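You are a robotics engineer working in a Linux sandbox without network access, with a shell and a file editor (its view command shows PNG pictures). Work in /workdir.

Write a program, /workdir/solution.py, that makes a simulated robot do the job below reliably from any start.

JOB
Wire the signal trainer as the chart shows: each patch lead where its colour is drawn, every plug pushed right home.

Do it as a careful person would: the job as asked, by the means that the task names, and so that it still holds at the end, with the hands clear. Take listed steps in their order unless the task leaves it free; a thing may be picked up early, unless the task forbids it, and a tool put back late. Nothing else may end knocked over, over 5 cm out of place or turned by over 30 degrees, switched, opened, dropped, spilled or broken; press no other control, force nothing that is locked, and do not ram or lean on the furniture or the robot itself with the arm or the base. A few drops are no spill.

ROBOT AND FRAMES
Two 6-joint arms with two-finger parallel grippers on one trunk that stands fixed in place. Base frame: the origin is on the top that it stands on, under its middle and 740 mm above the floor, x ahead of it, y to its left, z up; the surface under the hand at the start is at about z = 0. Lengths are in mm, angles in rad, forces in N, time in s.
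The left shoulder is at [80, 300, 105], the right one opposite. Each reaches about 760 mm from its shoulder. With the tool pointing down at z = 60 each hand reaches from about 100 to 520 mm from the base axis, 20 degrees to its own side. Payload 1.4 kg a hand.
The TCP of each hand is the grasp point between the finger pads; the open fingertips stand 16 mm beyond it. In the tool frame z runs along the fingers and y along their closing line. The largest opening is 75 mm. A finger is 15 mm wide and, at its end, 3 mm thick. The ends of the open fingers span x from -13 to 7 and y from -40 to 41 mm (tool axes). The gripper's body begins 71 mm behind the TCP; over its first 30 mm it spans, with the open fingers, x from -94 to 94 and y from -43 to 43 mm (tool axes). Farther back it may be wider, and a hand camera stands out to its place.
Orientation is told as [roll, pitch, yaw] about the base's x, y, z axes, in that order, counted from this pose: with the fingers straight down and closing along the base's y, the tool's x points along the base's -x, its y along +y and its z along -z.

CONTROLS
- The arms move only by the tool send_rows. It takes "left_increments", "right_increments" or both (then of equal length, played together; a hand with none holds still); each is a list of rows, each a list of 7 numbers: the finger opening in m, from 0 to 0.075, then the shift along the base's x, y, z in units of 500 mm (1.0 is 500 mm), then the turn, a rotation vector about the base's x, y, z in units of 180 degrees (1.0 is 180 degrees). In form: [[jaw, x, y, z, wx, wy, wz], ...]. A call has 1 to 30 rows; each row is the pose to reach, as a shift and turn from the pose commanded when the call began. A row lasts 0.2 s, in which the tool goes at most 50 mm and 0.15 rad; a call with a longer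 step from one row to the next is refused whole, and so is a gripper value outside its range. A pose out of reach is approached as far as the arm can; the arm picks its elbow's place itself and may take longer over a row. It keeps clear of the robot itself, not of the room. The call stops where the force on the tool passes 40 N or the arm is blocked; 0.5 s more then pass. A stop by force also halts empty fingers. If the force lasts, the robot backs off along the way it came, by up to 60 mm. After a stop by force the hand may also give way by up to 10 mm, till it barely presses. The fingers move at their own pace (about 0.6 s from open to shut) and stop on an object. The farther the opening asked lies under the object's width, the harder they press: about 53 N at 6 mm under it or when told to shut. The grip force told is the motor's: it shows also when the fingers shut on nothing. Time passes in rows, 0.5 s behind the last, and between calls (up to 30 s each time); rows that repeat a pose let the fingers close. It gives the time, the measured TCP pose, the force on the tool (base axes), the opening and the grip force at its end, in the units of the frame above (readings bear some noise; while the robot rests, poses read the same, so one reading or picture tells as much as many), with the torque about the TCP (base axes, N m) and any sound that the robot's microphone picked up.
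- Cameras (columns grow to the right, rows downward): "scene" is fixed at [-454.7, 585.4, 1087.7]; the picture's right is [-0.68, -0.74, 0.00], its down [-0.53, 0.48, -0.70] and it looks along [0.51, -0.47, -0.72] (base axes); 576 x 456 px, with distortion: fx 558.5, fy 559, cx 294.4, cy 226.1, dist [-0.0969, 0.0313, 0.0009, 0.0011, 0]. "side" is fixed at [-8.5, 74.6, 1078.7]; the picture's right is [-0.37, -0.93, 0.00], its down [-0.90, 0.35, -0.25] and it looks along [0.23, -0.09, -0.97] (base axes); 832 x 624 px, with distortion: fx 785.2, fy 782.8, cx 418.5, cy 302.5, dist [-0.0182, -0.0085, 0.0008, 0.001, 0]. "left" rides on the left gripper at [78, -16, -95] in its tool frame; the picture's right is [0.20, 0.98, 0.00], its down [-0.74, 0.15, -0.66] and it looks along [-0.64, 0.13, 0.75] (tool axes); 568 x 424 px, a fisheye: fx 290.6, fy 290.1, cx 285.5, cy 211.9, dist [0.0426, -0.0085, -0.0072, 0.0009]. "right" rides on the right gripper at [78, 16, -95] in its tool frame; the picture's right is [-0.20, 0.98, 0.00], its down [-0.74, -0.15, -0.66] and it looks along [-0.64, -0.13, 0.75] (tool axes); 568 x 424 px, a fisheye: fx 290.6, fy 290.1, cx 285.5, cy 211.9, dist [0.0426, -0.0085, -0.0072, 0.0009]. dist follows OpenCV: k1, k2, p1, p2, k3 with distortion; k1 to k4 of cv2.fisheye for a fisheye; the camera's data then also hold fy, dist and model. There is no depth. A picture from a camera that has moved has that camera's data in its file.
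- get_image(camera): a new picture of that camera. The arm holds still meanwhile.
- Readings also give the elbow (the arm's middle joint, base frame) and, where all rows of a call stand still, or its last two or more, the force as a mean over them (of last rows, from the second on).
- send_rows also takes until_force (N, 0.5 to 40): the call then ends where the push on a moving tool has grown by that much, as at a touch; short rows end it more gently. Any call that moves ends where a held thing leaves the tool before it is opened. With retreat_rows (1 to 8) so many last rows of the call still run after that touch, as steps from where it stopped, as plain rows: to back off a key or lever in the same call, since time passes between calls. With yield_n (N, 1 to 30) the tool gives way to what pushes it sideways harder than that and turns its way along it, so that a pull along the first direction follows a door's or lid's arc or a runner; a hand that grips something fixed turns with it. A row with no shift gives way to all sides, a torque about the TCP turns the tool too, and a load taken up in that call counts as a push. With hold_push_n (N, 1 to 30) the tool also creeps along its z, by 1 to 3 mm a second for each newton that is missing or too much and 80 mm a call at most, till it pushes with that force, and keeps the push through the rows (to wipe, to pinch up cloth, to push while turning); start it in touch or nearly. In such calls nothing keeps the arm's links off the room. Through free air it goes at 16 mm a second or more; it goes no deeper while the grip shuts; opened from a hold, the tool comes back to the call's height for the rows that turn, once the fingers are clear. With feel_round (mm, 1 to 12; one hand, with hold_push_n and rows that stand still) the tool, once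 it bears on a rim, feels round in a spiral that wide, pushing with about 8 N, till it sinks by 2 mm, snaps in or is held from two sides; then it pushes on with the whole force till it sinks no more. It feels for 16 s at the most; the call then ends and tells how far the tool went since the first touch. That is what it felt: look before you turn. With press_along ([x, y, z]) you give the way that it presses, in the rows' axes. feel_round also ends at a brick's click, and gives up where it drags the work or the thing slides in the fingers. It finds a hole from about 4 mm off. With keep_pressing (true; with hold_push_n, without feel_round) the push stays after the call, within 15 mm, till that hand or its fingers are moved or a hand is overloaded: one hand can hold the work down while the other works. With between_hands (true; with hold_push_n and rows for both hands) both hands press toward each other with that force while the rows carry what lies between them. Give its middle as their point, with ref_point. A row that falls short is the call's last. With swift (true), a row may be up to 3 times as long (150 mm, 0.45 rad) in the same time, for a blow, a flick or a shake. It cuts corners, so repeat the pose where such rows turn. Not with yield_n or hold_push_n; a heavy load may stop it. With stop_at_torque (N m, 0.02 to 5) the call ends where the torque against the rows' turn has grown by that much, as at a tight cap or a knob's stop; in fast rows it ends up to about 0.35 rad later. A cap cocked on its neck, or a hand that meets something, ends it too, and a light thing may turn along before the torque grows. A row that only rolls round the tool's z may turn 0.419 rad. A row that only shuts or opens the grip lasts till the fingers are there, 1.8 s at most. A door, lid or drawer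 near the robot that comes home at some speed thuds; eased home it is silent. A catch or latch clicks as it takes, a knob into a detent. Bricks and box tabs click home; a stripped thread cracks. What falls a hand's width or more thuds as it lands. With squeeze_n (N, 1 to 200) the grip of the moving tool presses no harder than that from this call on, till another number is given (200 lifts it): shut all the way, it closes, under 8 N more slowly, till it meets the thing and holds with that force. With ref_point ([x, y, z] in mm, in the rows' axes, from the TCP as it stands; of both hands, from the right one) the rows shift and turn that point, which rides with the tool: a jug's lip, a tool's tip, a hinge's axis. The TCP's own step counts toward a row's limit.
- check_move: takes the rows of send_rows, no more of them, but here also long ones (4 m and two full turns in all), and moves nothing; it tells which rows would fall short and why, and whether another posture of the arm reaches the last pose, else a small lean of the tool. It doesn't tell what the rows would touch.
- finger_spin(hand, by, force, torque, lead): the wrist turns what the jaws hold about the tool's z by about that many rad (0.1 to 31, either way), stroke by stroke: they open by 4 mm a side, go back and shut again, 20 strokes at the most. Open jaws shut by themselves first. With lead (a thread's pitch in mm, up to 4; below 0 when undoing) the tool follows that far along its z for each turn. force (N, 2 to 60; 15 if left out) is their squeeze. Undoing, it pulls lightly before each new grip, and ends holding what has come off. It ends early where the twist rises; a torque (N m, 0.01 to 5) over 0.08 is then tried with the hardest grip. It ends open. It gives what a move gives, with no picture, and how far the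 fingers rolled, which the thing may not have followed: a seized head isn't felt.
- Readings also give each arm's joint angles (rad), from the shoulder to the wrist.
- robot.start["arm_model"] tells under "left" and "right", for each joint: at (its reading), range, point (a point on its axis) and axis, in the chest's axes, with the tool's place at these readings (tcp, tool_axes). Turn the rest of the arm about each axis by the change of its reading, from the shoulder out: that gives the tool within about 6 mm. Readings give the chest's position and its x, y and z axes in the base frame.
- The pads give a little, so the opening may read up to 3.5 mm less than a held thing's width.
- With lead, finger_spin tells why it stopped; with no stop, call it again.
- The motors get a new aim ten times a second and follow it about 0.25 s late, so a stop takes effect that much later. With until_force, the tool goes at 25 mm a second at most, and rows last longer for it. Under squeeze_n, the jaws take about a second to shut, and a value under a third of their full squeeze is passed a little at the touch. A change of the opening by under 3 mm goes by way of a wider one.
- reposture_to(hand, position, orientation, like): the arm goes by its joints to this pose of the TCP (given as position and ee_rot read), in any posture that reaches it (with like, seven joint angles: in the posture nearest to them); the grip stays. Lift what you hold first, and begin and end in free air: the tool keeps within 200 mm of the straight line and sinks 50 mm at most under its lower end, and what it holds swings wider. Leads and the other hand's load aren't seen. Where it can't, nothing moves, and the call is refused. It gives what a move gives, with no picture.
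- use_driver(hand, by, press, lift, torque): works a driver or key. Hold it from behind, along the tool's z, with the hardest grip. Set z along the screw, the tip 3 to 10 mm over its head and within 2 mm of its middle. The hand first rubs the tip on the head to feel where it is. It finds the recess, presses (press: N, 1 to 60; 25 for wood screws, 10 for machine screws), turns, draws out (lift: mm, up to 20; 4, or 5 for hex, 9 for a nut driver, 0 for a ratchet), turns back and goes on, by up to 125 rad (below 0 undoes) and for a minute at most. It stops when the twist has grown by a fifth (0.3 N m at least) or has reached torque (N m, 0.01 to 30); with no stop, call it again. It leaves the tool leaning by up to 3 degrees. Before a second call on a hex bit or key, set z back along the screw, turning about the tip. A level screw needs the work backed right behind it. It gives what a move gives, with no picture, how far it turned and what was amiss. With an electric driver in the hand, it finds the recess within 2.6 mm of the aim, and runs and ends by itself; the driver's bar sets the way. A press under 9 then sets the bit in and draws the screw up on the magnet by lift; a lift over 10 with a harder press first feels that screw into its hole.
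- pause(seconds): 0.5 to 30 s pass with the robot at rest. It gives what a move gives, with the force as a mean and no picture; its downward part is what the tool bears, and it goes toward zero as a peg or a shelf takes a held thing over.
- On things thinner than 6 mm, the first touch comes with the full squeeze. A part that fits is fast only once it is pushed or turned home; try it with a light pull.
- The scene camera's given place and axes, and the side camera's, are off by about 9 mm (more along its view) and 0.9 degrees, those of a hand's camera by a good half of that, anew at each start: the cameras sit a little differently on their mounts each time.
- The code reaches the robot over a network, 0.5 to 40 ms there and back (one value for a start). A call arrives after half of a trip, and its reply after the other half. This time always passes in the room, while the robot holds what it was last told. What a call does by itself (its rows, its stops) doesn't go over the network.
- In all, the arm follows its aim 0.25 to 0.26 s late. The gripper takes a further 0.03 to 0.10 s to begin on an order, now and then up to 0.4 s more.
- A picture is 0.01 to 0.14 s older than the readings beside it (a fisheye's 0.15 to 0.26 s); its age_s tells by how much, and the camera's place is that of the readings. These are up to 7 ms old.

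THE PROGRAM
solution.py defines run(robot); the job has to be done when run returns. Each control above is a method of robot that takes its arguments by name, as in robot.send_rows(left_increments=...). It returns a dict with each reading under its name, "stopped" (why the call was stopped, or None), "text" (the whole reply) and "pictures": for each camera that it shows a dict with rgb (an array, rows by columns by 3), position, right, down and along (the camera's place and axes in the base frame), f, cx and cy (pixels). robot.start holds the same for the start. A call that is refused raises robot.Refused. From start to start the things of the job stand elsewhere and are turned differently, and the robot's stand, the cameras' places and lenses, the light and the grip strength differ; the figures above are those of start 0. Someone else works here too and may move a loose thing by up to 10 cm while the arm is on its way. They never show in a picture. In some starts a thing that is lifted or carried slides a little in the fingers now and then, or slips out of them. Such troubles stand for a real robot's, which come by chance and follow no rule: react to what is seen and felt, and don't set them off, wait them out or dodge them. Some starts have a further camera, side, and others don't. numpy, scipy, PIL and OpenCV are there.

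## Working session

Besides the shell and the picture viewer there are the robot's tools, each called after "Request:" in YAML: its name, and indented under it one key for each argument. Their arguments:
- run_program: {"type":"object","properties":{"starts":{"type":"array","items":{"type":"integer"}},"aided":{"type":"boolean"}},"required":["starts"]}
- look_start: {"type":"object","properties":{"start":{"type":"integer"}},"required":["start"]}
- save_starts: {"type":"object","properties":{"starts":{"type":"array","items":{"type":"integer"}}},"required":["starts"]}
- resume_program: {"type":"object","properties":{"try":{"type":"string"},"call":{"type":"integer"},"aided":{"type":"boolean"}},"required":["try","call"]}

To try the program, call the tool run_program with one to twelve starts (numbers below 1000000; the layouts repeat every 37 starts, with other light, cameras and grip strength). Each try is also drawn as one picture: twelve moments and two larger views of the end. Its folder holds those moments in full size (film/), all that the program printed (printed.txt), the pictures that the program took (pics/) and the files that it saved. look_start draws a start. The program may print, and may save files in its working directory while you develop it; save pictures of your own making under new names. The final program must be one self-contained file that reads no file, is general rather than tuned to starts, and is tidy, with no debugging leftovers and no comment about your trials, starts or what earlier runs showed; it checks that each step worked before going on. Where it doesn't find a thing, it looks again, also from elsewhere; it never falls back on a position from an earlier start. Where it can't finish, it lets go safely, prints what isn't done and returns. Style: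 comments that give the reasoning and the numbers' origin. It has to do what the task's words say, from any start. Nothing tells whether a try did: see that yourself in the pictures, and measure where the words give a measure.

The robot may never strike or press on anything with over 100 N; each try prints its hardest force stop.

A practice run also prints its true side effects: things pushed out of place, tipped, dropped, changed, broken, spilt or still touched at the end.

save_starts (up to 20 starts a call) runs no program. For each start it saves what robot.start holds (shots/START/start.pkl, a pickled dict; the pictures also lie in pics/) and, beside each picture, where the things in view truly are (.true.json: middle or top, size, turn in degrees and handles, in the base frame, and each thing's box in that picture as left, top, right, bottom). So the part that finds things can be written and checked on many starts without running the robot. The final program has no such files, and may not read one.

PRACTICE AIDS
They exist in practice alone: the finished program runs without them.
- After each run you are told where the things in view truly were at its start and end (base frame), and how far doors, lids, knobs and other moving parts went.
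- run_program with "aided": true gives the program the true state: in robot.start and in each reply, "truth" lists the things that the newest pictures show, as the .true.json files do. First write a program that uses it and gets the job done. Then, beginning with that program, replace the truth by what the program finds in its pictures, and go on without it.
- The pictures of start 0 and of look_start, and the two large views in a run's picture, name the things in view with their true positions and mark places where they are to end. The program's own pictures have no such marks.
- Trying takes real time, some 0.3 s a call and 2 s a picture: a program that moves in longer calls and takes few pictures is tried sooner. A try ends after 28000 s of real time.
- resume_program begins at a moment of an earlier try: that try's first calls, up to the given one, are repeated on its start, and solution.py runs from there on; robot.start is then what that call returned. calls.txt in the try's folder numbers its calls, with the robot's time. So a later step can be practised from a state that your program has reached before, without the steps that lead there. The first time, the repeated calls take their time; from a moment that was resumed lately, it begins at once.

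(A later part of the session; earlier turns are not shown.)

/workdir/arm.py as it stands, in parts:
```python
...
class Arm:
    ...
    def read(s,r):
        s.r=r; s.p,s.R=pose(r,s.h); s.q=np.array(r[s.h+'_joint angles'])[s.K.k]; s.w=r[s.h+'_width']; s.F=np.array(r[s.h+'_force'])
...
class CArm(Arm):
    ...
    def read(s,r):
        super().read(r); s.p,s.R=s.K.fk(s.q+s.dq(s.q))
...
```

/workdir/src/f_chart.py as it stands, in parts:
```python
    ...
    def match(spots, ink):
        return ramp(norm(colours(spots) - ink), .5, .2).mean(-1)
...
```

```bash
cd /workdir && sed -n 301,600p src/h_job.py; cat dev.py build.py res.sh ed1.py
```

```text
        p, R = arm.pose
        back, tilt = combos([20., 45.], np.array([0, 15, 30]) * DEG)
        p, R = p - back[:, None] * push + 12 * UP, R @ turn(1, tilt)
        behind = p + 110 * unit(apply(R, held_tip(arm.held) - arm.mount.t))
        cost = (self.bench.cost(arm, arm.solve(p, R)[:, None], 12, tether=arm.tether) + tilt + back / 100
                + 2 * ramp(self.bench.clearance(behind), 20, -10))
        best = cost.argmin()
        arm.play([arm.q, *arm.straight(p[best], R[best])], step=15, hold=2)

    def inspect(self, arm, doubt, distance_doubt=2., trust=10.):
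        """Looks at the held plug and corrects its grip, which may be `doubt` off.

        One picture tells little about the tip's distance from the camera, so this has its own
        doubt. A quite different slant has to fit better by `trust` mm of outline. Returns the view,
        and whether the plug showed plainly.
        """
        if not holding(arm):
            raise Setback('the plug slipped from the fingers')
        view, before = self.look(arm), arm.held
        lens, layers = view.at(*arm.camera()), colour_layers(view, self.colour)

        def fit(guess, doubt, distance_doubt):
            def score(x, blur):
                support, length = plug_fit(lens, layers, *held_plug(x), blur, lambda at: past_fingers(lens.t, at, 12))
                farther = norm(held_tip(x) - lens.t) - norm(held_tip(guess) - lens.t)
                return (support - .2 * length - 2 * (((x - guess) / doubt) ** 2).sum(-1)
                        - 2 * (farther / distance_doubt) ** 2)
            grip = optimise(score, guess, 1.3 * doubt, size=300)
            return score(grip[None], 1.5)[0], grip
        near = fit(before, doubt, distance_doubt)
        far = max((fit(guess, np.array([3.5, .7, 3.5, 8 * DEG]), 4.) for guess in turned(before, np.arange(-60, 101, 20) * DEG)),
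                  key=lambda fit: fit[0])
        score, grip = far if far[0] > max(near[0] + trust, 10) else near
        arm.held = grip if score > 5 else before
        DBG.held(self, arm, view, self.colour, before, lens, (near[0], far[0], far[1][3] / DEG))  #DBG
        return view, score > 15

    # ------------------------------------------------------------ plugging it in

    def sight_socket(self, view, socket):
        """Where the socket's mouth lies in the arm's own coordinates, and which way is truly up."""
        placed = self.print.register(view.within(self.bench.t, self.bench.R))
        if placed is None:              # cables hide the print; the calibration alone is good to 2 mm
            DBG.say('no print')  #DBG
            return self.bench.world(SOCKETS[socket]), UP
        mouth = view.t + view.R @ placed.R.T @ (SOCKETS[socket] - placed.t)
        DBG.sight(self, view, placed, socket, mouth)  #DBG
        return mouth, view.R @ placed.R.T @ UP

    def depth(self, arm, mouth):
        """How far the pin's tip is under the socket's mouth."""
        p, R = arm.pose
        return (mouth - p - R @ held_tip(arm.held))[2]

    def press(self, arm, mouth, forces):
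        """Pushes the plug straight down where it stands, with one force after another till it snaps."""
        (p, R), tip = arm.pose, held_tip(arm.held)
        goal = p - UP * np.clip(PIN - self.depth(arm, mouth), 0, 12)
        for force in forces:
            snapped = 'snap' in arm.sounds
            arm.play([arm.pushing(goal, R, -force * UP, tip)], step=4, touching=True)
            DBG.say('press', force, arm.pose[0] + arm.pose[1] @ tip - mouth, arm.force, arm.sounds)  #DBG
            if snapped:
                break
        return self.depth(arm, mouth)

    def peck(self, arm, aim, R):
        """Lowers the tip onto a point; returns how far below it the tip has come to rest."""
        tip = held_tip(arm.held)
        arm.glide(aim + 9 * UP - R @ tip, R, step=5)
        change = arm.align(tip, aim)
        start = arm.q + arm.lag - PLAY * [0, 0, 0, 1, 1, 0]
        end = start.copy()
        end[1] = arm.q[1] + change[1] + PLAY[1] + .016 / abs(arm.kin.jacobian(arm.q, tip)[2, 1])
        arm.send(np.linspace(start, end, 9), touching=True)
        p, R = arm.pose
        DBG.say('peck', norm(change[3:5]) * 190, p + R @ tip - aim, arm.force)  #DBG
        return (aim - p - R @ tip)[2]

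    def caught(self, arm):
        """Whether the pin is in a hole: then the hand cannot be swayed, though it does not press."""
        (p, R), tip, places = arm.pose, held_tip(arm.held), []
        for force in (2.5, -2.5, 0):
            arm.play([arm.pushing(p, R, force * unit(R[:, 1] * [1, 1, 0]), tip)], touching=True)
            places.append(arm.pose[0] + arm.pose[1] @ tip)
        DBG.say('sway', norm(places[0] - places[1]))  #DBG
        return norm(places[0] - places[1]) < 7

    def push_home(self, arm, mouth):
        """Pushes until the plug snaps home. If it jams, it is gripped anew, as the socket has it.

        If it still resists, a cable is under its shoulder, and more force would only hide that.
        """
        for attempt in range(2):
            self.press(arm, mouth, range(8, 21, 2))
            arm.play([arm.q], touching=True)
            if 'snap' in arm.sounds:
                return True
            DBG.stuck(self, arm, mouth)  #DBG
            if attempt or not self.caught(arm):
                return False
            arm.grip(17.)
            arm.grip(0.)

    def withdraw(self, arm, mouth):
        """Pulls the pin out of the socket, if it is in."""
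        (p, R), tip = arm.pose, held_tip(arm.held)
        goal = p + UP * (max(self.depth(arm, mouth), 0) + 6)
        for force in (0, 4, 8, 12, 17, 23, 30):
            arm.play([arm.pushing(goal, R, force * UP, tip)], step=6, touching=True)
            DBG.say('pull', force, self.depth(arm, mouth), arm.force)  #DBG
            if self.depth(arm, mouth) < -2:
                return

    def rub(self, arm, mouth, R, radii, step):
        """Leads the pin's tip round the socket on the panel, through radii a twelfth of a turn apart.

        The way is drawn in where something stands in it. Ends, with True, where the tip drops in.
        """
        bench, tip = self.bench, R @ held_tip(arm.held)
        out = heading(bench.random.uniform(0, 2 * np.pi) + np.arange(len(radii)) * np.pi / 6) * radii[:, None]
        spots = mouth + np.linspace(1, .4, 5)[:, None, None] * out
        free = ((bench.room(arm, arm.solve(spots - tip, R), 12, TOP, arm.held) > -2)
                & (box_distance(bench.local(spots) * [1, 1, .5], *CASE) < -5))
        free[-1] = True
        spots = spots[free.argmax(0), np.arange(len(radii))]
        arm.glide(spots[0] + 7 * UP - tip, R, step=6)
        # Aimed 5 mm under the surface, the tip bears on it with 2 to 4 N.
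        for part in np.array_split(spots, len(spots) // step):
            arm.follow(arm.solve(part - 5 * UP - tip, R), step=step, touching=True)
            DBG.say('rub', arm.pose[0] + arm.pose[1] @ held_tip(arm.held) - mouth, 'aim', part[-1] - mouth)  #DBG
            if self.depth(arm, mouth) > 3 and self.caught(arm):
                return True
        return False

    def insert(self, arm, socket):
        """Finds the socket with the pin's tip and pushes the plug home."""
        bench, distance_doubt, misses, sweeps = self.bench, 2., 0, 0
        for _, side, _ in bench.insertions(arm, socket, arm.held[3:], arm.tether)[:1]:
            R = tool_axes(side, -arm.held[3])
            p = bench.world(SOCKETS[socket]) + 20 * UP - R @ held_tip(arm.held)
            self.travel(arm, arm.solve(p, R), 140, hold=2)
            DBG.say('hover', bench.local(arm.pose[0]) - bench.local(p), 'side', (side - bench.yaw) / DEG, 'wound, spare', np.array(arm.tether.along(arm.q[None]))[1:, 0] / [DEG, 1])  #DBG
            if norm(arm.pose[0] - p) > 16:
                raise Setback('the cable holds the hand back')
            while misses < 7 and sweeps < 6:
                view, _ = self.inspect(arm, np.array([2, .6, 2, 4 * DEG]), distance_doubt, 15.)
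                if not upright(arm.held, 6 * DEG):
                    raise Setback('the plug turned in the fingers')
                mouth, up = self.sight_socket(view, socket)
                R = exp_rot(np.cross(UP, up)) @ tool_axes(side, -arm.held[3])
                arm.sounds = ''
                depth = self.peck(arm, mouth, R)
                found = depth > 6.5 or depth > 1.5 and self.press(arm, mouth, [8]) > depth + 3
                if not found:
                    # The tip stood on the panel, and that tells how far from the camera it is.
                    ray = unit(held_tip(arm.held) - arm.camera()[0])
                    arm.held = arm.held + np.r_[ray * np.clip((depth - .5) / (R @ ray)[2], -6, 6), 0]
                    distance_doubt, misses = .2, misses + 1
                    found = misses in (2, 4, 6) and self.rub(arm, mouth, R, np.linspace(3, 11, 30), 3)
                if found and self.push_home(arm, mouth):
                    return
                self.withdraw(arm, mouth)
                if found or misses in (3, 5):
                    DBG.say('== SWEEP', socket, sweeps)  #DBG
                    self.rub(arm, mouth, R, np.minimum(7 + 3 * np.arange(20), 22 + 6 * (sweeps % 3)), 8)
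                    distance_doubt, sweeps = 2., sweeps + 1
                    self.withdraw(arm, mouth)
                arm.glide(mouth + 20 * UP - R @ held_tip(arm.held), R, hold=2)
        raise Setback('the plug did not go into socket %s' % LABELS[socket])

    def let_go(self, arm):
        arm.held = arm.tether = None
        arm.grip(24., squeeze_n=200)
        arm.glide(arm.pose[0] + 45 * UP, step=12)

    def connect(self, colour):
        """Puts one loose plug of a lead into one of its sockets."""
        self.colour, failures = colour, self.failures[colour]
        self.bench.restless = min(failures, 2) * 1.5
        moves = doubts = 0
        while True:
            plug, plan = self.approach(colour)
            if plan and plan.grasp.cost < (7, 10, 15, 99)[moves]:
                DBG.say('== PLAN', colour, plan.socket, plan.arm.hand, 'cost', plan.grasp.cost, plan.cost, 'slant', plan.grasp.grip[3] / DEG, 'at', self.bench.local(plug.pose[:3]), 'open', plan.grasp.opening, 'roll', plan.grasp.R[2, 1] / DEG)  #DBG
                # If a plug does not show well from right above twice over, the fingers will tell.
                grasp = self.hover(plan.arm, plug, plan.grasp) or doubts and plan.grasp
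                if grasp:
                    break
                doubts += 1
            elif moves < 3:
                self.relocate(colour, plug)
                moves += 1
            else:
                raise Setback('the %s plug lies where the hands cannot take it' % colour)
        arm = plan.arm
        self.take(arm, plug, grasp)
        arm.tether = plan.tether
        for _ in range(3):
            smooth_swing = self.pivot(arm, plan.slant)
            plain = self.inspect(arm, np.array([3, .7, 3, 7 * DEG]), trust=10. * smooth_swing)[1]
            if upright(arm.held) and (plain or smooth_swing):
                break
        else:
            raise Setback('the plug did not turn upright')
        arm.grip(0., squeeze_n=200)
        self.insert(arm, plan.socket)
        DBG.home(self, arm, colour, plan.socket)  #DBG
        self.bench.seated[plan.socket] = colour
        self.failures[colour] = 0
        self.let_go(arm)

    def recover(self):
        """After a setback: takes a held plug back to where it lay, which unwinds its cable; lets go."""
        arm = self.active
        if arm is None:
            return
        arm.play([arm.q], touching=True, hold=0)
        if arm.held is not None and holding(arm):
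            p, R = self.taken.p, self.taken.R
            with contextlib.suppress(Setback):
                self.travel(arm, arm.solve(p + UP * max(8, 8 - (p + R @ held_tip(arm.held))[2]), R))
        if arm.held is not None:
            self.hints[self.colour] = arm.pose[0] * [1, 1, 0]
        self.let_go(arm)

    def wire(self, views):
        for colour in self.wiring:
            for view in views:
                self.seen[colour] = [plug for plug in self.plugs_in(view, colour) if plug.floor == 0]
                if self.seen[colour]:
                    break
        self.connect_all()

    def connect_all(self):
        # Leads between the middle sockets go first, before other cables lie across these. The black
        # and the white one are the hardest to see on the panel and go last.
        order = sorted(self.wiring, key=lambda colour: (
            ['black', 'white'].index(colour) if colour in ('black', 'white') else -1,
            abs(SOCKETS[list(self.wiring[colour]), 1]).sum()))
        for patience in (4, 8):
            for colour in order:
                while any(i not in self.bench.seated for i in self.wiring[colour]) and self.failures[colour] < patience:
                    DBG.check(self, colour)  #DBG
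                    try:
                        self.connect(colour)
                    except Setback as setback:
                        DBG.say('SETBACK', setback)  #DBG
                        DBG.outside(self)  #DBG
                        self.failures[colour] += 1
                        self.recover()
        DBG.say('== DONE', len(self.bench.seated), 't', DBG.robot.t)  #DBG
        self.survey()
        self.park(self.active)

    def survey(self):
        views = []
        for y in (80, 0, -80, 60, -60, 0):
            target = self.bench.world(vec(-33, y, TOP))
            arm = min(self.workers, key=lambda arm: norm(target - arm.kin.base) + 80 * (arm is not self.active))
            arm.jaw = 4.
            view = self.look_at(arm, target, (190, 230), 135, unlike=views)
            views += [view] if view else []


def run(robot):
    robot = DBG.begin(robot)  #DBG
    job = Job(robot)
    job.find_trainer()
    views = job.tour()
    job.study_chart()
    job.wire(views)
import glob,pickle,os,json,time
for _f in sorted(glob.glob('/workdir/src/*.py')): exec(compile(open(_f).read(),_f,'exec'))
np.set_printoptions(precision=1,suppress=True,linewidth=170)
from mont import mont
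class Fake:
    def __init__(s,start): s.start=start
def draw_box(im,view,m,A,k=1,o=(0,0),col=(255,0,255)):
    P=lambda p:tuple(np.round(((view.project(m+A@np.array(p,float))-o+.5)*k-.5)*16).astype(int).tolist())
    for a in(-1,1):
        for b in(-1,1):
            for p,q in(((-13,6*a,6*b),(13,6*a,6*b)),((13*a,-6,6*b),(13*a,6,6*b)),((13*a,6*b,-6),(13*a,6*b,6))): cv2.line(im,P(p),P(q),col,1,cv2.LINE_AA,4)
    cv2.circle(im,P((TIP,0,0)),24,col,-1,cv2.LINE_AA,4)
def crop(view,uv,k=3,r=45):
    o=np.round(uv).astype(int)-r; im=cv2.warpAffine(view.rgb,np.array([[1.,0,-o[0]],[0,1,-o[1]]]),(2*r,2*r)); return cv2.resize(im,None,fx=k,fy=k,interpolation=cv2.INTER_CUBIC),o
def crop_box(view,m,A,k=3,r=45):
    im,o=crop(view,view.project(m+A[:,0]*6),k,r); draw_box(im,view,m,A,k,o); return im[...,::-1]
class Counted:
    """counts calls so that checkpoints can be resumed"""
    def __init__(s,robot,n=0): s._r=robot; s.n=n; s.start=robot.start; s.Refused=robot.Refused; s.truth=None; s.t=0
    def __getattr__(s,k):
        f=getattr(s._r,k)
        def g(**kw):
            s.n+=1; t0=time.time(); r=f(**kw); DBG.spent[int(k=='get_image')]+=time.time()-t0
            if 'truth' in r and r['truth']: s.truth=r['truth']
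            s.t=r.get('time',s.t)
            if r.get('stopped'): DBG.say('   STOP',r['stopped'][:80])
            for key in r:
                if 'sound' in key or 'heard' in key or 'reach' in key: DBG.say('   ',key,str(r[key])[:90])
            return r
        return g
def slim(v):
    w=copy.copy(v); w.picture=None; w.hand=v.arm.hand; w.white=v.arm.white; w.cam=v.arm.camera(); w.arm=None; w.sight=None; w.rgb=cv2.imencode('.png',v.rgb)[1]; return w
def unslim(w):
    v=copy.copy(w); v.rgb=cv2.imdecode(w.rgb,1)
    class A: white=w.white; camera=staticmethod(lambda:w.cam)
    v.arm=A; v.sight=open_sight(v); return v
class DBG:
    robot=None; read=[]; gauge={}; spent=np.zeros(2); t0=time.time()
    @staticmethod
    def begin(robot): DBG.robot=Counted(robot); return DBG.robot
    @staticmethod
    def say(*a):
        if DBG.robot: print(f'[{DBG.robot.n}]',*[round(float(x),2) if isinstance(x,(float,np.floating)) else x for x in a],file=open('log.txt','a'),flush=True)
    @staticmethod
    def record(*a):
        if DBG.robot: pickle.dump((DBG.robot.n,)+a,open('data.pkl','ab'))
    @staticmethod
    def look(W,v):
        v.call=DBG.robot.n; v.truth=DBG.robot.truth; DBG.record('view',slim(v),W.bench.t,W.bench.yaw,W.bench.chart,dict(W.bench.seated))
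    @staticmethod
    def check(W,tag):
        if W.robot.t>CAP: DBG.say('== CAP',len(W.bench.seated)); raise Cap()
        r=W.robot; W.robot=None
        for a in W.arms: a.robot=None
        import gzip
        pickle.dump((W,r.n),gzip.open(f'ck_{r.n}.pkl','wb',1)); DBG.say('CHECKPOINT',tag,'t',r.t,'wall',time.time()-DBG.t0,'moves,pics',DBG.spent,'cpu',time.process_time()); W.robot=r
        for a in W.arms: a.robot=r
    @staticmethod
    def load(robot,f):
        import gzip
        W,n=pickle.load(gzip.open(f,'rb')); DBG.robot=W.robot=Counted(robot,n)
        for a in W.arms: a.robot=W.robot
        return W
    @staticmethod
    def plug(colour,near):
        T=[t for t in DBG.robot.truth or [] if t['name']==colour+' banana plug']
        if T: t=min(T,key=lambda t:norm(near-t['centre'])); return np.array(t['centre']),t['tilt'],t['yaw']
    @staticmethod
    def plugs(W,view,colour,found):
        if not DBG.robot or view.t is None: return
        fresh=getattr(view,'call',-1)==DBG.robot.n
        if fresh: DBG.say('plugs',colour,*[show(W,f) for f in found if f[0]>.35])
        for i,(q,x,sure,*_) in enumerate(found):
            q=[q]
            if fresh and q[0]>.4: cv2.imwrite(f'close_{DBG.robot.n:03d}_{i}.png',crop_box(view,x[:3],plug_axes(x),2,55))
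            t=DBG.plug(colour,x[:3]) if fresh and q[0]>.75 else None
            if t and norm(t[0]-x[:3])<30: DBG.gauge[view.arm.hand]=(x[:3]+4.5*plug_axes(x)[:,0]-t[0])*[1,1,0]
    @staticmethod
    def snap(W,arm):
        arm.send([arm.q+arm.lag],touching=True,hold=0) if 0 else None
        v=W.look(arm); DBG.say('snap')
    @staticmethod
    def box(view,pose,tag):
        if DBG.robot: cv2.imwrite(f'{tag}_{DBG.robot.n:03d}.png',crop_box(view,pose[:3],plug_axes(pose),2,55))
    @staticmethod
    def outside(W):
        for k in ('side','scene'):
            if k in W.robot.start['pictures']: W.robot.get_image(camera=k)
        DBG.say('outside')
    shots=0
    @staticmethod
    def strain(W,arm):
        if arm.strain.max()>.022:
            DBG.say('strain',(arm.strain*1e3).round(),'q',arm.q*100,'F',arm.force); DBG.record('strain',{k:v for k,v in arm.reply.items() if k not in('pictures','truth')})
            if DBG.shots<3 and arm.strain.max()>.035: DBG.shots+=1; DBG.outside(W)
    @staticmethod
    def stuck(W,arm,mouth):
        v=W.look(arm); t=DBG.plug(W.colour,mouth); DBG.say('STUCK',t and (t[0][2],t[1]))
        cv2.imwrite(f'stuck_{DBG.robot.n:03d}.png',crop(v,v.project(mouth+8*UP),2,60)[0][...,::-1])
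    @staticmethod
    def grip(W,arm):
        v=W.look(arm); T=true_grip(arm,W.colour,arm.held[3]); F=lambda g:'%s %.0f'%(g[:3],g[3]/DEG)
        DBG.say('taken',F(arm.held),*(['truth',F(T)] if T is not None else [])); DBG.record('taken',W.colour,arm.held,T)
    @staticmethod
    def held(W,arm,view,colour,before,lens,sc):
        g=arm.held; T=true_grip(arm,colour,g[3])
        F=lambda g:'%s %.0f'%(g[:3],g[3]/DEG)
        DBG.say('held',F(before),'->',F(g),'sc %.0f far %.0f@%.0f'%sc,'w',arm.width,*(['truth',F(T)] if T is not None else []))
        DBG.record('held',colour,before,g,T)
        cv2.imwrite(f'held_{DBG.robot.n:03d}.png',crop_box(lens,*held_plug(g),2,55))
    @staticmethod
    def sight(W,view,loc,socket,mouth):
        arm=view.arm; t,M=arm.camera(); R=loc.R@M.T; p=loc.t-R@t; tip=p+R@held_tip(arm.held)
        DBG.say('sight',socket,'tip-hole',tip-SOCKETS[socket],'mouth-kin',mouth-W.bench.world(SOCKETS[socket]))
    @staticmethod
    def home(W,arm,colour,socket):
        if not DBG.robot.truth: return
        v=W.look(arm); loc=W.print.register(v.within(W.bench.t,W.bench.R))
        if loc is None: DBG.say('home: no print'); return
        t,M=arm.camera(); R=loc.R@M.T; p=loc.t-R@t; u=-UP@R; m=(SOCKETS[socket]+13*UP-p)@R; g=np.r_[m,np.arctan2(u[0],u[2])]
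        DBG.say('HOME grip',m,round(g[3]/DEG),'side',round(u[1]/DEG),'tip err',held_tip(arm.held)-m-TIP*u)
        DBG.record('home',colour,g)
        cv2.imwrite(f'home_{DBG.robot.n:03d}.png',crop_box(v.at(t,M),*held_plug(g),2,55))
def true_grip(arm,colour,near=0.):
    p,R=arm.pose; t=DBG.plug(colour,p); G=DBG.gauge.get(arm.hand)
    if t is None or G is None or norm(t[0]+G-p)>50: return None
    s=np.arange(-120,120,.25)*DEG; u=vec(np.sin(s),0,np.cos(s))@R.T; e=abs(np.degrees(np.arccos(-u[:,2]))-t[1])+.02*abs(s-near)/DEG
    i=e.argmin(); m=(t[0]+G-4.5*u[i]-p)@R
    return np.r_[m,s[i]]
def records(run):
    f=open(run+'/data.pkl','rb'); out=[]
    while True:
        try: out.append(pickle.load(f))
        except EOFError: return out
def show(W,f):
    q,x,sure,*_=f; return 'q%.2f%s %s %.0f'%(q,'!'*bool(sure),W.bench.local(x[:3]).round().astype(int),wrap(x[3]-W.bench.yaw)/DEG)+(' d%.0f r%.0f'%tuple(x[4:]/DEG) if abs(x[4:]).max()>.08 else '')
def load_ck(f):
    import gzip
    W=pickle.load(gzip.open(f,'rb'))[0]
    for a in W.arms: a.tether=None
    return W
Sighting.__new__.__defaults__=(0.,None)
Plan.__new__=staticmethod(lambda c,*a:tuple.__new__(c,a[:7]))

CAP=1500
class Cap(BaseException): pass
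_run=run
def run(robot):
    try: _run(robot)
    except Cap: pass
import traceback
_connect=Job.connect
def _safe(self,colour):
    try: _connect(self,colour)
    except Setback: raise
    except Exception:
        DBG.say('BUG',traceback.format_exc()[-700:]); raise Setback('bug')
Job.connect=_safe
import glob,sys
def source(): return ''.join(open(f).read() for f in sorted(glob.glob('/workdir/src/*.py')))
if __name__=='__main__': open('/workdir/solution.py','w').write(source())
#!/bin/bash
# usage: res.sh run call [python lines]   (no args: whole run)
if [ -z "$1" ]; then printf "import sys\nsys.path.insert(0,'/workdir')\nfrom dev import *\n" > /workdir/solution.py; exit; fi
cat > /workdir/solution.py <<F
import sys
sys.path.insert(0,'/workdir')
from dev import *
def run(robot):
    W=DBG.load(robot,'/workdir/runs/$1/ck_$2.pkl')
    for a in W.arms: a.tether=None
    ${3:-W.connect_all()}
F
def edit(f,*pairs):
    s=open('src/'+f).read()
    for p in pairs:
        if len(p)==2:
            assert s.count(p[0])==1,(f,s.count(p[0]),p[0][:70]); s=s.replace(*p)
        else:
            assert s.count(p[0])==1,(f,s.count(p[0]),p[0][:70]); a=s.index(p[0]); b=s.index(p[1],a) if p[1] else len(s); s=s[:a]+p[2]+s[b:]
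    open('src/'+f,'w').write(s)
```

```bash
cd /workdir && python3 sm.py 036 2>&1 | cut -c1-260 | head -60; cat seg.sh; ./seg.sh 036_start7 30 100 "zzzz" | cut -c1-200 | head -90
```

```text
0: gre11R@52✓ gre2R@99✓ yel8L@137✓ yel3L@182✓ red10L@232 !turned red10L@264 !slip red10L@292 red10L@296 !slip red10L@327 !slip blu9L@353✓ blu6L@396 !nogo blu6L@434 !taut blu6R@471 !down blu6L@485 !nogo bla7R@514✓ bla13R@575 bla13R@581✓ whi12R@637✓ MV@693 !miss
1: gre11R@52✓ gre2R@111 sw sw !nogo gre2R@252 !grip gre2R@271 !slip gre2R@304 !turned yel8L@336✓ MV@389 yel3L@405 !heldup yel3R@440 !slip yel3R@471 !down yel3R@487 yel3R@495 !heldup red0L@520✓ red10L@567✓ blu9L@605 !turned blu9L@646✓ MV@705 !missed MV@721 !mis
3: gre11R@29✓ gre2R@66 sw sw✓ yel8R@203✓ yel3R@240✓ red0R@277✓ red10R@316✓ blu9R@353✓ blu6R@392✓ bla7R@446✓ bla13R@482 !down bla13R@497✓ whi12R@536✓ whi5R@574✓ DONE 12 t 1049.7
5: gre11R@55✓ gre2R@99✓ yel8L@156✓ yel3L@193 sw✓ red0L@301 !noturn red0L@351 red0L@355 sw sw sw !nogo red0L@545 FORCE@550 !taut red0L@575 FORCE@578 !down blu9L@585 sw !slip blu9L@660 blu9L@666 !down blu9L@709 blu9L@723 !noturn CAP 4
7: gre11R@29✓ gre2R@77✓ yel8R@124✓ yel3R@158✓ red10R@221✓ red0R@290✓ blu9R@353✓ blu6R@390✓ bla7R@436✓ bla13R@472✓ whi12R@521✓ whi5R@581✓ DONE 12 t 1156.0
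9: gre11R@26✓ gre2R@73✓ yel8R@122✓ yel3R@160 sw sw sw sw sw sw !nogo MV@455 yel3R@468✓ red0R@525✓ red10R@573✓ blu9R@613✓ blu6R@660 !down blu6R@672✓ bla7R@727✓ MV@793 !missed !nostay CAP 9
10: gre11R@52✓ gre2R@97 sw sw !nogo gre2R@233✓ yel8L@289✓ yel3L@332 yel3L@336✓ red0L@401✓ red10L@455✓ blu9L@508✓ blu6L@567✓ bla7R@619✓ bla13R@660✓ whi12R@713✓ whi5R@765 !turned CAP 11
13: gre11R@28✓ gre2R@67✓ yel8R@132✓ MV@175 yel3R@188 sw✓ red10R@293✓ red0R@329✓ blu9R@380✓ blu6R@429✓ MV@471 bla7R@488 !grip MV@517 MV@532 bla7R@547✓ MV@594 !down MV@605 !down MV@616 bla13R@630✓ whi12R@680✓ whi5R@762 sw sw✓ DONE 12 t 1681.4
16: gre11R@55✓ gre2R@103✓ yel8L@145 FORCE@150✓ yel3L@191✓ red0L@238✓ red10L@284 !turned red10L@318 red10L@322 !grip red10L@340✓ blu9L@387 !down blu9L@397 !down blu9L@420✓ blu6L@474 !nogo blu6R@506✓ bla7R@556✓ bla13R@609 !turned bla13R@640✓ whi12R@695 sw sw !no
19: gre11R@30✓ gre2R@82✓ yel8R@141✓ yel3R@195 !slip yel3R@222✓ red0R@262 sw✓ red10R@366 sw !turned red10R@445✓ blu9R@500 sw sw !nogo blu9R@638 blu9R@642✓ blu6R@696✓ bla7R@747 !turned bla7R@788✓ bla13R@851 bla13R@857 !grip CAP 9
21: gre11R@54✓ gre2R@102✓ yel8L@140✓ yel3L@189✓ red0L@232✓ red10L@281✓ blu9L@354✓ blu6L@393✓ bla7R@466✓ bla13R@534✓ !nostay !nostay whi12R@656✓ CAP 11
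24: gre11R@29✓ gre2R@84✓ yel8R@151✓ yel3R@194 !slip yel3R@227 sw sw !nogo yel3R@366✓ red10R@416 sw sw !nogo red10R@556 FORCE@562 sw sw sw sw sw sw !nogo red0R@781✓ CAP 5
{'turned': 8, 'slip': 8, 'nogo': 13, 'taut': 2, 'down': 10, 'missed': 6, 'grip': 4, 'heldup': 2, 'noturn': 2, 'nostay': 3}
#!/bin/bash
# usage: seg.sh run from to [exclude]
awk -F'[][]' -v a=$2 -v b=$3 '/^\[/{if($2+0>=a&&$2+0<=b)print}' /workdir/runs/$1/log.txt | grep -Ev "CHECKP|${4:-zzzz}" | tr -s ' ' | sed 's/\[ /[/g; s/\. / /g; s/\.\]/]/g' | cut -c1-140
[31] over it [-0.5 0.6 0.2] q 0.75 of 0.81
[32] down [-0.3 -2 6.8] [1 0.2 2.6]
[33] down [0.7 -1.3 0.7] [1.4 -5.6 10 ]
[36] gripped [-2 -2.3 0.5] 14.6 3.1
[38] gripped [-1.9 -1.7 0.6] 14.5 2.7
[40] gripped [-1.8 -1.7 0.8] 14.5 2.6
[42] gripped [-1.6 -2.2 1.1] 11.7 7.5
[44] taken [5.8 -0 12.4] 75 truth [5.4 -1.1 14.4] 76
[44] travel right way 1 spare 0 to [270.5 -513 65.5]
[46] pivot 2 1.0 short 2.72 -0.48 11.7 4.8
[47] pivot 4 1.54 short 0.75 0.94 11.9 5.8
[48] pivot 6 1.69 short 0.82 1.18 11.9 5.6
[49] pivot 7 1.86 short -1.67 1.82 12.1 6.2
[50] pivot 8 1.52 short -1.54 1.78 11.9 5.9
[51] pivoted at [-112 -147 86.4] wound, spare [-10.3 275 ]
[52] held [-0.8 0 19.4] 18 -> [-2.1 -0.1 19.2] 19 sc 55 far 55@20 w 11.7 truth [-1.6 -2.4 20.3] 19
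[53] travel right way 1 spare 0 to [304.6 -354.8 118.4]
[54] hover [-2.4 -2.8 -0.4] side 166.32 wound, spare [-90.7 275 ]
[55] held [-2.1 -0.1 19.2] 19 -> [-2.8 0 19.4] 19 sc 31 far 35@22 w 10.9 truth [1.7 -0.4 19 ] 18
[55] sight 11 tip-hole [-1.3 -3.5 18.9] mouth-kin [-0.4 0.7 0.7]
[62] peck 0.84 [0.2 -0.5 -11.2] [-4.5 0.2 3.3]
[63] press 8 [-0.2 -0.6 -12.8] [3.3 -1 12.1] 
[64] press 10 [-0.5 -0.9 -13.3] [1.6 -1 12.6] 
[65] press 12 [-0.9 -1 -15.2] [0.2 -0.4 11.9] 
[66] heard snap
[66] press 14 [-1 -0.5 -17.5] [1.3 -0.3 12.3] snap
[67] press 16 [-1.6 -0.5 -17.7] [1 -0.7 14.4] snap
[69] HOME grip [-0.6 -0.4 19.6] 16 side 1 tip err [-0.7 -0.1 -0.7]
[71] plans right P 1.5/3.8
[71] travel right way 1 spare 0 to [177.6 -602.1 97.3]
[73] plugs green q0.76! [-156 -183 6] -155 q0.38 [-78 -148 7] -172 d0 r-6 q0.36 [-51 -140 7] 22 d-2 r-7
[73] plans right P 4.0/17.3 right M 1.2/3.0
[73] travel right way 1 spare 0 to [218.2 -523.2 72.9]
[75] plugs green q0.71 [-159 -184 5] -151
[75] plans right P 4.0/15.1 right M 1.1/2.7
[75] travel right way 1 spare 0 to [222.9 -517 97.4]
[77] plugs green q0.71! [-156 -184 10] -153 d14 r4
[77] plans right P 3.1/4.6 right M 0.1/1.4
[77] == PLAN green 2 right cost 0.08 1.37 slant -56.14 at [-156.3 -183.5 9.8] open 28.0 roll 0.0
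[77] travel right way 1 spare 0 to [231.8 -520.1 47.4]
[79] over it [-2.2 0.1 -0.8] q 0.56 of 0.71
[80] down [-1.5 2.1 7.4] [0.7 1.4 3.9]
[81] down [-2.3 2.7 0.2] [1.2 2.8 10.5]
[84] gripped [-1.5 1.8 0.4] 11.7 4.4
[86] taken [-3.2 -0 9.3] -56 truth [2.3 0.7 8.8] -55
[86] travel right way 1 spare 0 to [214.5 -465.6 58.7]
[90] pivot 2 1.0 short 0.81 0.61 11.9 4.5
[91] pivot 4 1.16 short 0.4 -0.9 11.9 4.4
[92] pivot 6 1.24 short 3.82 -1.22 11.9 5.3
[93] pivot 7 2.0 short -0.4 -1.56 11.9 5.3
[94] pivot 8 1.92 short 2.41 0.19 11.9 4.3
[95] pivot 8 2.4 short 0.37 -0.42 11.9 4.2
[96] pivoted at [-135.3 -126 83.2] wound, spare [-127.2 99.1]
[97] held [8.5 0 13.1] 19 -> [5.2 -0.9 10.3] 17 sc 46 far 48@17 w 11.7 truth [6.5 0.8 8.7] 15
[98] travel right way 4 spare 0 to [380.1 -283.2 112.4]
[99] hover [-0.1 0.6 2.3] side -178.16 wound, spare [35.2 141.6]
[100] held [5.2 -0.9 10.3] 17 -> [4.7 -1.3 10.6] 16 sc 53 far 52@17 w 10.9 truth [6.6 1.6 7.5] 14
[100] sight 2 tip-hole [1.1 -0.3 22.7] mouth-kin [-0.5 0.1 -0.6]
```

```bash
cd /workdir && cat t36.py; python3 t36.py 036 | cut -c1-170 | head -70
```

```text
from dev import *
import sys,re
# large strains: where is the hand against the model?
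for d in sorted(glob.glob(f'runs/{sys.argv[1]}_start*'),key=lambda d:int(d.split('start')[1])):
    cks=sorted(glob.glob(d+'/ck_*.pkl'),key=lambda f:int(f.split('ck_')[1][:-4])); W=load_ck(cks[0]); b=W.bench; b.seated={}
    hand=None
    for l in open(d+'/log.txt'):
        m=re.match(r'\[(\d+)\] travel (\w+)',l)
        if m: hand=m.group(2)
        m=re.match(r'\[(\d+)\] strain \[(.*?)\] q \[(.*?)\] F \[(.*?)\]',l)
        if not m: continue
        s,q,F=[np.array(x.split(),float) for x in m.groups()[1:]]; q/=100
        if max(s[:3].max()/35,s[3:].max()/55)<1: continue
        arm=W.arms[hand=='right']; p,R=arm.place(q); J=arm.kin.joints(q+arm.bend(q))
        cam=p+R@arm.mount.t; mot=J[3]+apply(turn(2,q[0])@turn(1,arm.kin.plane(q)[1]),[70,0,0])
        fore=np.linspace(J[1],J[2],30); up=np.linspace(J[0],J[1],30)
        print(d.split('start')[1]+':'+m.group(1),hand[0],s.astype(int),q.round(2)*100,F,'room %.0f'%b.room(arm,q,28,0.),'tcp',b.local(p).round(),'cam-fore %.0f'%norm(fore-cam).min(),'wrist-up %.0f'%norm(up-J[3]).min(),'clr w %.0f m %.0f'%(b.clearance(J[3]),b.clearance(mot)))
0:5 r [ 0 14 43 34  4  2] [116.  29. 129. 143. 194. 125.] [-0.8 -6.7 -3.9] room 25 tcp [-136.   68.  173.] cam-fore 204 wrist-up 257 clr w 126 m 98
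0:258 l [ 0 41 26 77  0 12] [-82. -28. 244.  67. 208.  78.] [ 1.2  7.9 21. ] room 25 tcp [-187.  131.   46.] cam-fore 200 wrist-up 213 clr w 130 m 85
0:426 r [ 0 37 27 24  0  4] [104.  94.  71. 103. 204.  70.] [ 6.5 13.8  1.8] room -111 tcp [ 22. 202.  76.] cam-fore 203 wrist-up 284 clr w 7 m -25
0:430 r [ 0  0 41 31  0  1] [-16. -46. 181. 118. 155.   0.] [1.4 2.2 2.8] room -14 tcp [ -77. -292.  234.] cam-fore 164 wrist-up 264 clr w 101 m 45
0:468 r [ 0 27 49 30  0  8] [ 70.  88.  78. 100. 100. -74.] [8.8 6.7 3.6] room -214 tcp [ 79. 148.  90.] cam-fore 197 wrist-up 286 clr w -122 m -169
1:13 r [ 0 24 44 10  0 21] [ 80.  59.  92. 148. 164.  61.] [-7.7 -7.5 -5.5] room -163 tcp [-83.  54. 152.] cam-fore 161 wrist-up 251 clr w -69 m -119
1:390 l [13  0 36 17  0  9] [ -54.    7.  206.  100.  160. -189.] [ 1.2 -0.2  1.9] room -127 tcp [-125.  166.   47.] cam-fore 191 wrist-up 249 clr w -23 m -82
1:426 l [ 21 154 503 227  11 171] [-68.  88.  33. 149. 186.  55.] [-3.1  3.5 -0.1] room -234 tcp [ 17.  21. 173.] cam-fore 133 wrist-up 250 clr w -141 m -189
1:511 r [ 273  322  342   77  730 1063] [114.  26. 174. 119. 215. 190.] [1.9 2.2 2.2] room -27 tcp [-159.   34.   78.] cam-fore 210 wrist-up 267 clr w 83 m 52
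5:37 l [ 0  9 44 40  0  0] [-69.  75.  78. 142. 225. 123.] [ 3.2 -2.9  3.2] room -233 tcp [-34. -10. 144.] cam-fore 197 wrist-up 257 clr w -127 m -188
5:43 l [ 0 31 55 27  0  0] [-101.   60.   96.  118.  139.  -36.] [-5.8 10.2 -5. ] room -135 tcp [-97. -31. 148.] cam-fore 175 wrist-up 274 clr w -32 m -76
5:120 r [ 0 37 32 12  0  0] [  66.   70.   92.  138.  121. -111.] [8.1 6.  3.8] room -228 tcp [  4.  44. 112.] cam-fore 188 wrist-up 262 clr w -138 m -183
5:154 r [28  0 43 29  1  0] [-12. -45. 181. 118. 160.   1.] [2.3 0.9 5.4] room -133 tcp [-173. -260.  238.] cam-fore 164 wrist-up 266 clr w -18 m -75
5:283 l [ 23   0   9 151  29   0] [-59.   6. 196.  88. 177.  97.] [ 4.5 -7.7  2.9] room -109 tcp [-49. 181.  75.] cam-fore 197 wrist-up 272 clr w -1 m -64
5:284 l [  3  16   1 152  97   8] [-52.   6. 196.  86. 177.  65.] [  7.6 -14.4  -0.2] room -119 tcp [-46. 194.  74.] cam-fore 193 wrist-up 273 clr w -9 m -74
5:285 l [ 50   0  50 268   0  75] [-59.  -2. 197.  90. 171.  93.] [ 16.4 -22.   -5.2] room -94 tcp [-49. 191.  98.] cam-fore 195 wrist-up 270 clr w 13 m -49
5:286 l [ 222  581  835  252  233 1230] [-59.   0. 182. 110. 170.  85.] [ 1.5 -2.3 -0.9] room -98 tcp [-58. 199. 125.] cam-fore 187 wrist-up 270 clr w 10 m -53
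5:325 l [  0  11   7 107  32   0] [-62. -20. 223.  81. 188.  69.] [-0.3  0.4 12.3] room -44 tcp [-122.  202.   69.] cam-fore 197 wrist-up 238 clr w 62 m 1
5:334 l [ 0 20 33 62  0  0] [-62. -20. 222.  75. 192.  68.] [-0.8  2.3 13.3] room -47 tcp [-115.  184.   79.] cam-fore 197 wrist-up 245 clr w 57 m -2
5:375 l [ 0  0  3 62 19  0] [-64. -18. 222.  78. 189.  68.] [ 3.6 -3.4  1.5] room -47 tcp [-119.  190.   71.] cam-fore 197 wrist-up 243 clr w 58 m -2
5:537 l [ 8  7  0  0 78  0] [-94. -12. 217.  96. 156.  63.] [-0.6  6.2  3.8] room -1 tcp [-155.  204.   67.] cam-fore 185 wrist-up 238 clr w 96 m 44
5:539 l [ 48  64  31  36 235   0] [-51.  -4. 208.  95. 188.  31.] [-13.6  -7.9   8.9] room -88 tcp [-112.  211.   71.] cam-fore 184 wrist-up 252 clr w 24 m -43
5:540 l [ 63   9  35 113 298  15] [-48.   7. 199. 102. 187.  -2.] [-21.4 -17.7  19.1] room -111 tcp [-109.  204.   73.] cam-fore 173 wrist-up 259 clr w 1 m -66
5:541 l [ 36   0  24  37 307 218] [-49.  -4. 209.  92. 193.  10.] [-7.8 -0.8  1.9] room -90 tcp [-116.  200.   76.] cam-fore 180 wrist-up 254 clr w 21 m -45
5:557 l [ 0 13 18 57  1  0] [-67.  45. 150. 132. 146.  71.] [0.1 1.5 6. ] room -166 tcp [-34. 189.  77.] cam-fore 158 wrist-up 264 clr w -58 m -120
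5:567 l [  2  18   0 109  11   0] [-58.  32. 152. 110. 169.  33.] [ 2.5 -1.8  4.3] room -176 tcp [-23. 144. 104.] cam-fore 173 wrist-up 279 clr w -67 m -131
5:571 l [ 84  10   3 201  49  39] [-45. -48. 258.  27. 161.  10.] [ 0.9 -0.8  4.9] room -30 tcp [-58. 235.  68.] cam-fore 190 wrist-up 204 clr w 93 m 44
5:574 l [19 19  0 27 82  0] [-91. -14. 218.  91. 159.  62.] [0.6 5.1 3.7] room -7 tcp [-148.  197.   67.] cam-fore 188 wrist-up 240 clr w 91 m 38
5:576 l [27 24 55 32 27  9] [-52. -12. 221. 113. 213. 186.] [ 4.2  4.1 22.2] room -47 tcp [-142.  215.   62.] cam-fore 210 wrist-up 219 clr w 65 m -2
5:595 l [ 0 20 45 50 10 10] [-62.  51. 138. 134. 145.  77.] [2.  1.7 8.6] room -194 tcp [ -1. 184.  85.] cam-fore 158 wrist-up 263 clr w -84 m -148
5:748 l [ 3 17 43  0 32  0] [-69.  56. 138. 128. 127. 104.] [ 7.2 -4.5 13.1] room -190 tcp [ 25. 170.  79.] cam-fore 164 wrist-up 267 clr w -83 m -145
5:758 l [ 0 55  2  0  0 23] [ -83.   54.  143.  131.  187. -104.] [-0.6  0.7  2.5] room -146 tcp [-169.   57.   74.] cam-fore 170 wrist-up 265 clr w -44 m -100
7:482 r [ 3  0 41 25  9  0] [ -34.   47.  152.  110.  184. -161.] [ 5.4 -2.3  2. ] room -231 tcp [  15. -177.   70.] cam-fore 173 wrist-up 276 clr w -122 m -186
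9:814 r [ 2 57 64 25  5  5] [-70.  73.  99. 142. 134. 144.] [-8.2  8.5 -3.6] room -260 tcp [ -16. -176.  103.] cam-fore 175 wrist-up 256 clr w -151 m -206
9:828 r [ 0 13 77 29 23  0] [-70.  81.  85. 150. 136. 145.] [-5.2  2.4 -1. ] room -270 tcp [ -10. -184.  102.] cam-fore 176 wrist-up 250 clr w -161 m -216
10:791 r [  8  26  52 109   0   0] [ 45.  -7. 220.  83. 188.  94.] [-3.4  1.8 18.6] room -114 tcp [ -48. -206.   45.] cam-fore 201 wrist-up 241 clr w -11 m -69
13:464 r [ 2 12 43 66  7  4] [-172.  -29.  234.  138.  150.   29.] [ 0.  -0.2  3.7] room -135 tcp [-318.   -1.   79.] cam-fore 150 wrist-up 179 clr w -24 m -90
13:489 r [ 5  2 37 25 45  0] [-85. 103.  68. 120. 113. 128.] [-7.9 11.5 -1.7] room -353 tcp [ 112. -234.   63.] cam-fore 163 wrist-up 274 clr w -255 m -308
13:512 r [ 0 50 83 10  9  0] [-62.  80.  83. 110. 159.  -6.] [-8.1  6.1 -3.2] room -243 tcp [  96. -202.   98.] cam-fore 171 wrist-up 281 clr w -150 m -188
13:516 r [ 0 44 32  0  0 12] [-48.  76. 111.  78. 209.  62.] [12.1 -5.   1.4] room -233 tcp [ 123. -198.   60.] cam-fore 201 wrist-up 299 clr w -134 m -188
13:533 r [ 0 39 22 12  0 13] [-82.  86.  98. 112. 145. 104.] [  9.1 -10.7   1.7] room -319 tcp [  56. -226.   35.] cam-fore 182 wrist-up 279 clr w -223 m -275
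13:726 r [ 0 11 43  8 29  4] [-86.  53. 104. 142. 137. -81.] [ 5.  -3.6  1.1] room -275 tcp [ -56. -212.  149.] cam-fore 162 wrist-up 259 clr w -176 m -230
13:728 r [ 0 38 20  0 13 16] [-96.  62. 131. 132. 152.  47.] [-0.6  1.9  2.1] room -309 tcp [ -92. -187.   55.] cam-fore 164 wrist-up 266 clr w -205 m -263
13:730 r [ 0 24 63 26  0 17] [-60.  73.  93. 135. 159.  -5.] [-5.8  3.7 -0.9] room -209 tcp [  35. -150.   95.] cam-fore 147 wrist-up 264 clr w -124 m -164
13:742 r [ 0 30 40  0  0  7] [-94.  66. 124. 133. 153.  48.] [-3.3  6.1 -0.8] room -312 tcp [ -77. -193.   54.] cam-fore 164 wrist-up 265 clr w -209 m -267
13:763 r [ 0  0 55 16  0  0] [-78.  69. 122. 138. 146. -83.] [ 2.5 -2.3  3. ] room -264 tcp [ -66. -178.   48.] cam-fore 164 wrist-up 262 clr w -168 m -219
16:310 l [ 0 46 44 89  0 12] [-52.  16. 204. 115. 168. -33.] [ 4.9 -1.1 17.2] room -123 tcp [-182.  226.   47.] cam-fore 166 wrist-up 240 clr w -20 m -79
16:386 l [19 10 15 18 72  0] [-42.  30. 155. 123. 185. 132.] [ 5.4 -8.8  3.2] room -208 tcp [-23. 203. 102.] cam-fore 198 wrist-up 267 clr w -100 m -163
16:388 l [16  0 26 72 69  9] [-14.  30. 180. 104. 240. 150.] [ 0.  -8.5  5.7] room -228 tcp [-25. 210.  61.] cam-fore 214 wrist-up 271 clr w -114 m -183
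16:396 l [11  9 80  0 68 22] [-40.  44. 142. 129. 184. 134.] [-17.   -5.5  -1.3] room -241 tcp [ -1. 203.  84.] cam-fore 197 wrist-up 263 clr w -132 m -196
16:398 l [46  0 96 89  1 76] [-20.  46. 150. 130. 222. 140.] [ -9.1 -15.9   7.7] room -262 tcp [-11. 215.  72.] cam-fore 209 wrist-up 263 clr w -149 m -217
16:406 l [  0  26 188  78 111 106] [-36.  44. 151. 120. 189. 142.] [-13.6 -14.3   5.3] room -242 tcp [  0. 208.  63.] cam-fore 201 wrist-up 269 clr w -132 m -197
16:407 l [  0  86 196 114 136  47] [-37.  38. 152. 123. 191. 174.] [-2.1 -4.9  1.6] room -232 tcp [  5. 198.  82.] cam-fore 203 wrist-up 267 clr w -122 m -186
16:408 l [ 23  10  20  92 131   6] [-38.  50. 128. 131. 189.  94.] [-16.2  -1.3  -4.4] room -259 tcp [  6. 192.  99.] cam-fore 181 wrist-up 262 clr w -150 m -214
16:409 l [125 261 244  56 183  45] [-33.  28. 147. 118. 189.  37.] [-7.8 -1.7 -5.9] room -229 tcp [-21. 204. 130.] cam-fore 166 wrist-up 271 clr w -119 m -183
16:410 l [106   2  32  53 247  27] [-23.  41. 131. 133. 204.  67.] [-17.3 -21.2 -11. ] room -263 tcp [ -4. 219. 130.] cam-fore 167 wrist-up 260 clr w -150 m -217
16:411 l [193 339 519 526 112 304] [-59.  -1. 192.  88. 146. 170.] [ 2.7 -9.8  1.3] room -136 tcp [-14. 207. 124.] cam-fore 182 wrist-up 273 clr w -21 m -75
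16:412 l [  6  36  18  69 122  14] [-69.   4. 166. 131. 148. 159.] [-4.5 -0.7 -9.3] room -106 tcp [-65. 198. 163.] cam-fore 184 wrist-up 259 clr w 1 m -52
16:413 l [ 62  47  58  80  37 149] [-84.  -2. 173. 130. 157. 101.] [ 12.8 -11.7  -1.3] room -52 tcp [-129.  176.  154.] cam-fore 174 wrist-up 257 clr w 39 m -6
16:414 l [132 174 199  37 206  83] [-53.  13. 158. 121. 171. -36.] [-5.7  2.3 -1.9] room -158 tcp [-91. 160. 150.] cam-fore 161 wrist-up 269 clr w -54 m -112
16:415 l [ 11   9   0 104  54   9] [ -20.   13.  167.  126.  194. -143.] [ 3.2 -7.7  0.3] room -198 tcp [-59. 189. 151.] cam-fore 175 wrist-up 262 clr w -84 m -152
16:419 l [ 0  0 43  0  6 35] [ -30.   29.  171.  110.  140. -141.] [-0.3  1.  -3.8] room -219 tcp [-23. 234.  66.] cam-fore 201 wrist-up 273 clr w -107 m -173
16:505 r [ 0 38 18  4 18 13] [103.  80.  89. 108. 171.  40.] [ 7.6 12.5  2.4] room -113 tcp [-84. 186.  81.] cam-fore 183 wrist-up 281 clr w -15 m -50
16:507 r [ 0 38  0  0  0  8] [112.  81.  98.  93. 208.  63.] [1.4 1.4 2.3] room -99 tcp [-70. 198.  63.] cam-fore 202 wrist-up 290 clr w 19 m -10
19:844 r [ 9 21 76 48 16 10] [-97.  61. 121. 130. 154.  95.] [-4.9  8.8 -1.8] room -343 tcp [  26. -228.   75.] cam-fore 174 wrist-up 262 clr w -239 m -298
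19:848 r [ 0 35  5  0  0  6] [-82.  40. 154.  97. 161.  11.] [ 4.7 -6.5  0.7] room -268 tcp [  26. -204.   64.] cam-fore 176 wrist-up 284 clr w -172 m -223
24:238 r [ 0  0 45 37  0  0] [ 32.  37. 170. 110. 129. 152.] [0.  0.9 2.6] room -229 tcp [ 14. 180.  62.] cam-fore 176 wrist-up 276 clr w -118 m -184
```

```bash
cd /workdir && cat > t40.py <<'E'
import glob,re,sys,numpy as np
rows=[]
for d in sorted(glob.glob(f'runs/{sys.argv[1]}_start*')):
    L=open(d+'/log.txt').read().split('\n'); cur=[]
    for i,l in enumerate(L):
        m=re.match(r'\[(\d+)\] down \[(.*?)\] \[(.*?)\]',l)
        if m: cur.append((int(m.group(1)),float(m.group(2).split()[2]),float(m.group(3).split()[2])))
        elif cur and not 'STOP' in l and 'heard' not in l:
            rows.append((d.split('start')[1],cur,'came down' in l)); cur=[]
ok=[c for s,c,f in rows if not f and len(c)>1]
a=np.array([[c[0][1],c[0][2],c[1][1],c[1][2]] for c in ok]); print(len(a)); print(np.percentile(a,[0,5,25,50,75,95,100],axis=0).round(1))
for s,c,f in rows:
    if f or c[-1][1]>3: print(s,c,f)
E
python3 t40.py 036; grep -h -A1 calibrated runs/036_start{0,3,9,19}/log.txt | cut -c1-150 | grep calibrated; nproc
```

```text
158
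[[-0.9  0.5 -3.2  2.1]
 [ 2.4  1.8 -2.3  4.7]
 [ 6.2  2.6 -0.7  8.1]
 [ 7.4  3.   0.2 10.3]
 [ 8.8  3.4  0.9 12.8]
 [13.3  4.   2.7 16.8]
 [16.5  8.9  4.3 22.5]]
0 [(474, 23.3, 1.1)] True
1 [(255, 6.9, 2.7), (256, 4.3, 11.2)] False
1 [(474, 13.9, 4.5), (475, 9.2, 11.2)] True
10 [(459, 6.6, 3.7)] False
13 [(332, 5.1, 3.2)] False
13 [(333, 3.8, 2.9)] False
13 [(597, 11.2, 5.5), (598, 9.7, 15.0)] True
13 [(608, 8.0, 4.5), (609, 5.8, 14.6)] True
16 [(390, 27.8, 12.0)] True
16 [(400, 25.7, 14.7)] True
19 [(33, 7.5, 2.3), (34, 3.7, 10.3)] False
19 [(265, 6.9, 2.6), (266, 3.9, 12.9)] False
21 [(284, 6.4, 2.1)] False
3 [(486, 18.5, 3.1)] True
5 [(578, 49.1, 4.4)] True
5 [(669, 15.4, 4.8), (670, 8.1, 15.9)] True
7 [(224, 7.6, 2.9), (225, 3.2, 12.7)] False
9 [(663, 17.5, 3.0)] True
[44] calibrated [1.7 0.4 0.6 0.5 0.5 0.6 0.4 0.8 0.4 0.7 0.6 0.5 0.8 0.5 0.6 0.5 0.5 0.4 0.4 0.6] [369.2 -48.2   0. ] -0.47 [array([-23.6,  -6.1,  -6.
[22] calibrated [0.4 0.4 0.6 0.6 0.8 1.4 0.5 0.8 0.4 0.7] [ 369.8 -361.1    0. ] 1.56 [array([-0. , -0.9, -2.8, -6.1, 25. , 18.6,  0. ,  0.5,  0.3,  3
[20] calibrated [0.6 0.9 0.5 0.8 0.6 0.6 0.7 0.2 0.5 0.3] [ 468.7 -343.4    0. ] 0.07 [array([  0. ,  -1. ,  -5.3,  11.7, -23. ,  37.5,  -0. ,   0.6, 
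[22] calibrated [1.  0.9 1.2 0.6 0.7 0.8 1.1 0.9 0.7 0.7] [ 283.2 -367.     0. ] 0.02 [array([  -0. ,    3.1,    7.7,   46.7,  -18.1, -107.4,    0. , 
2
```

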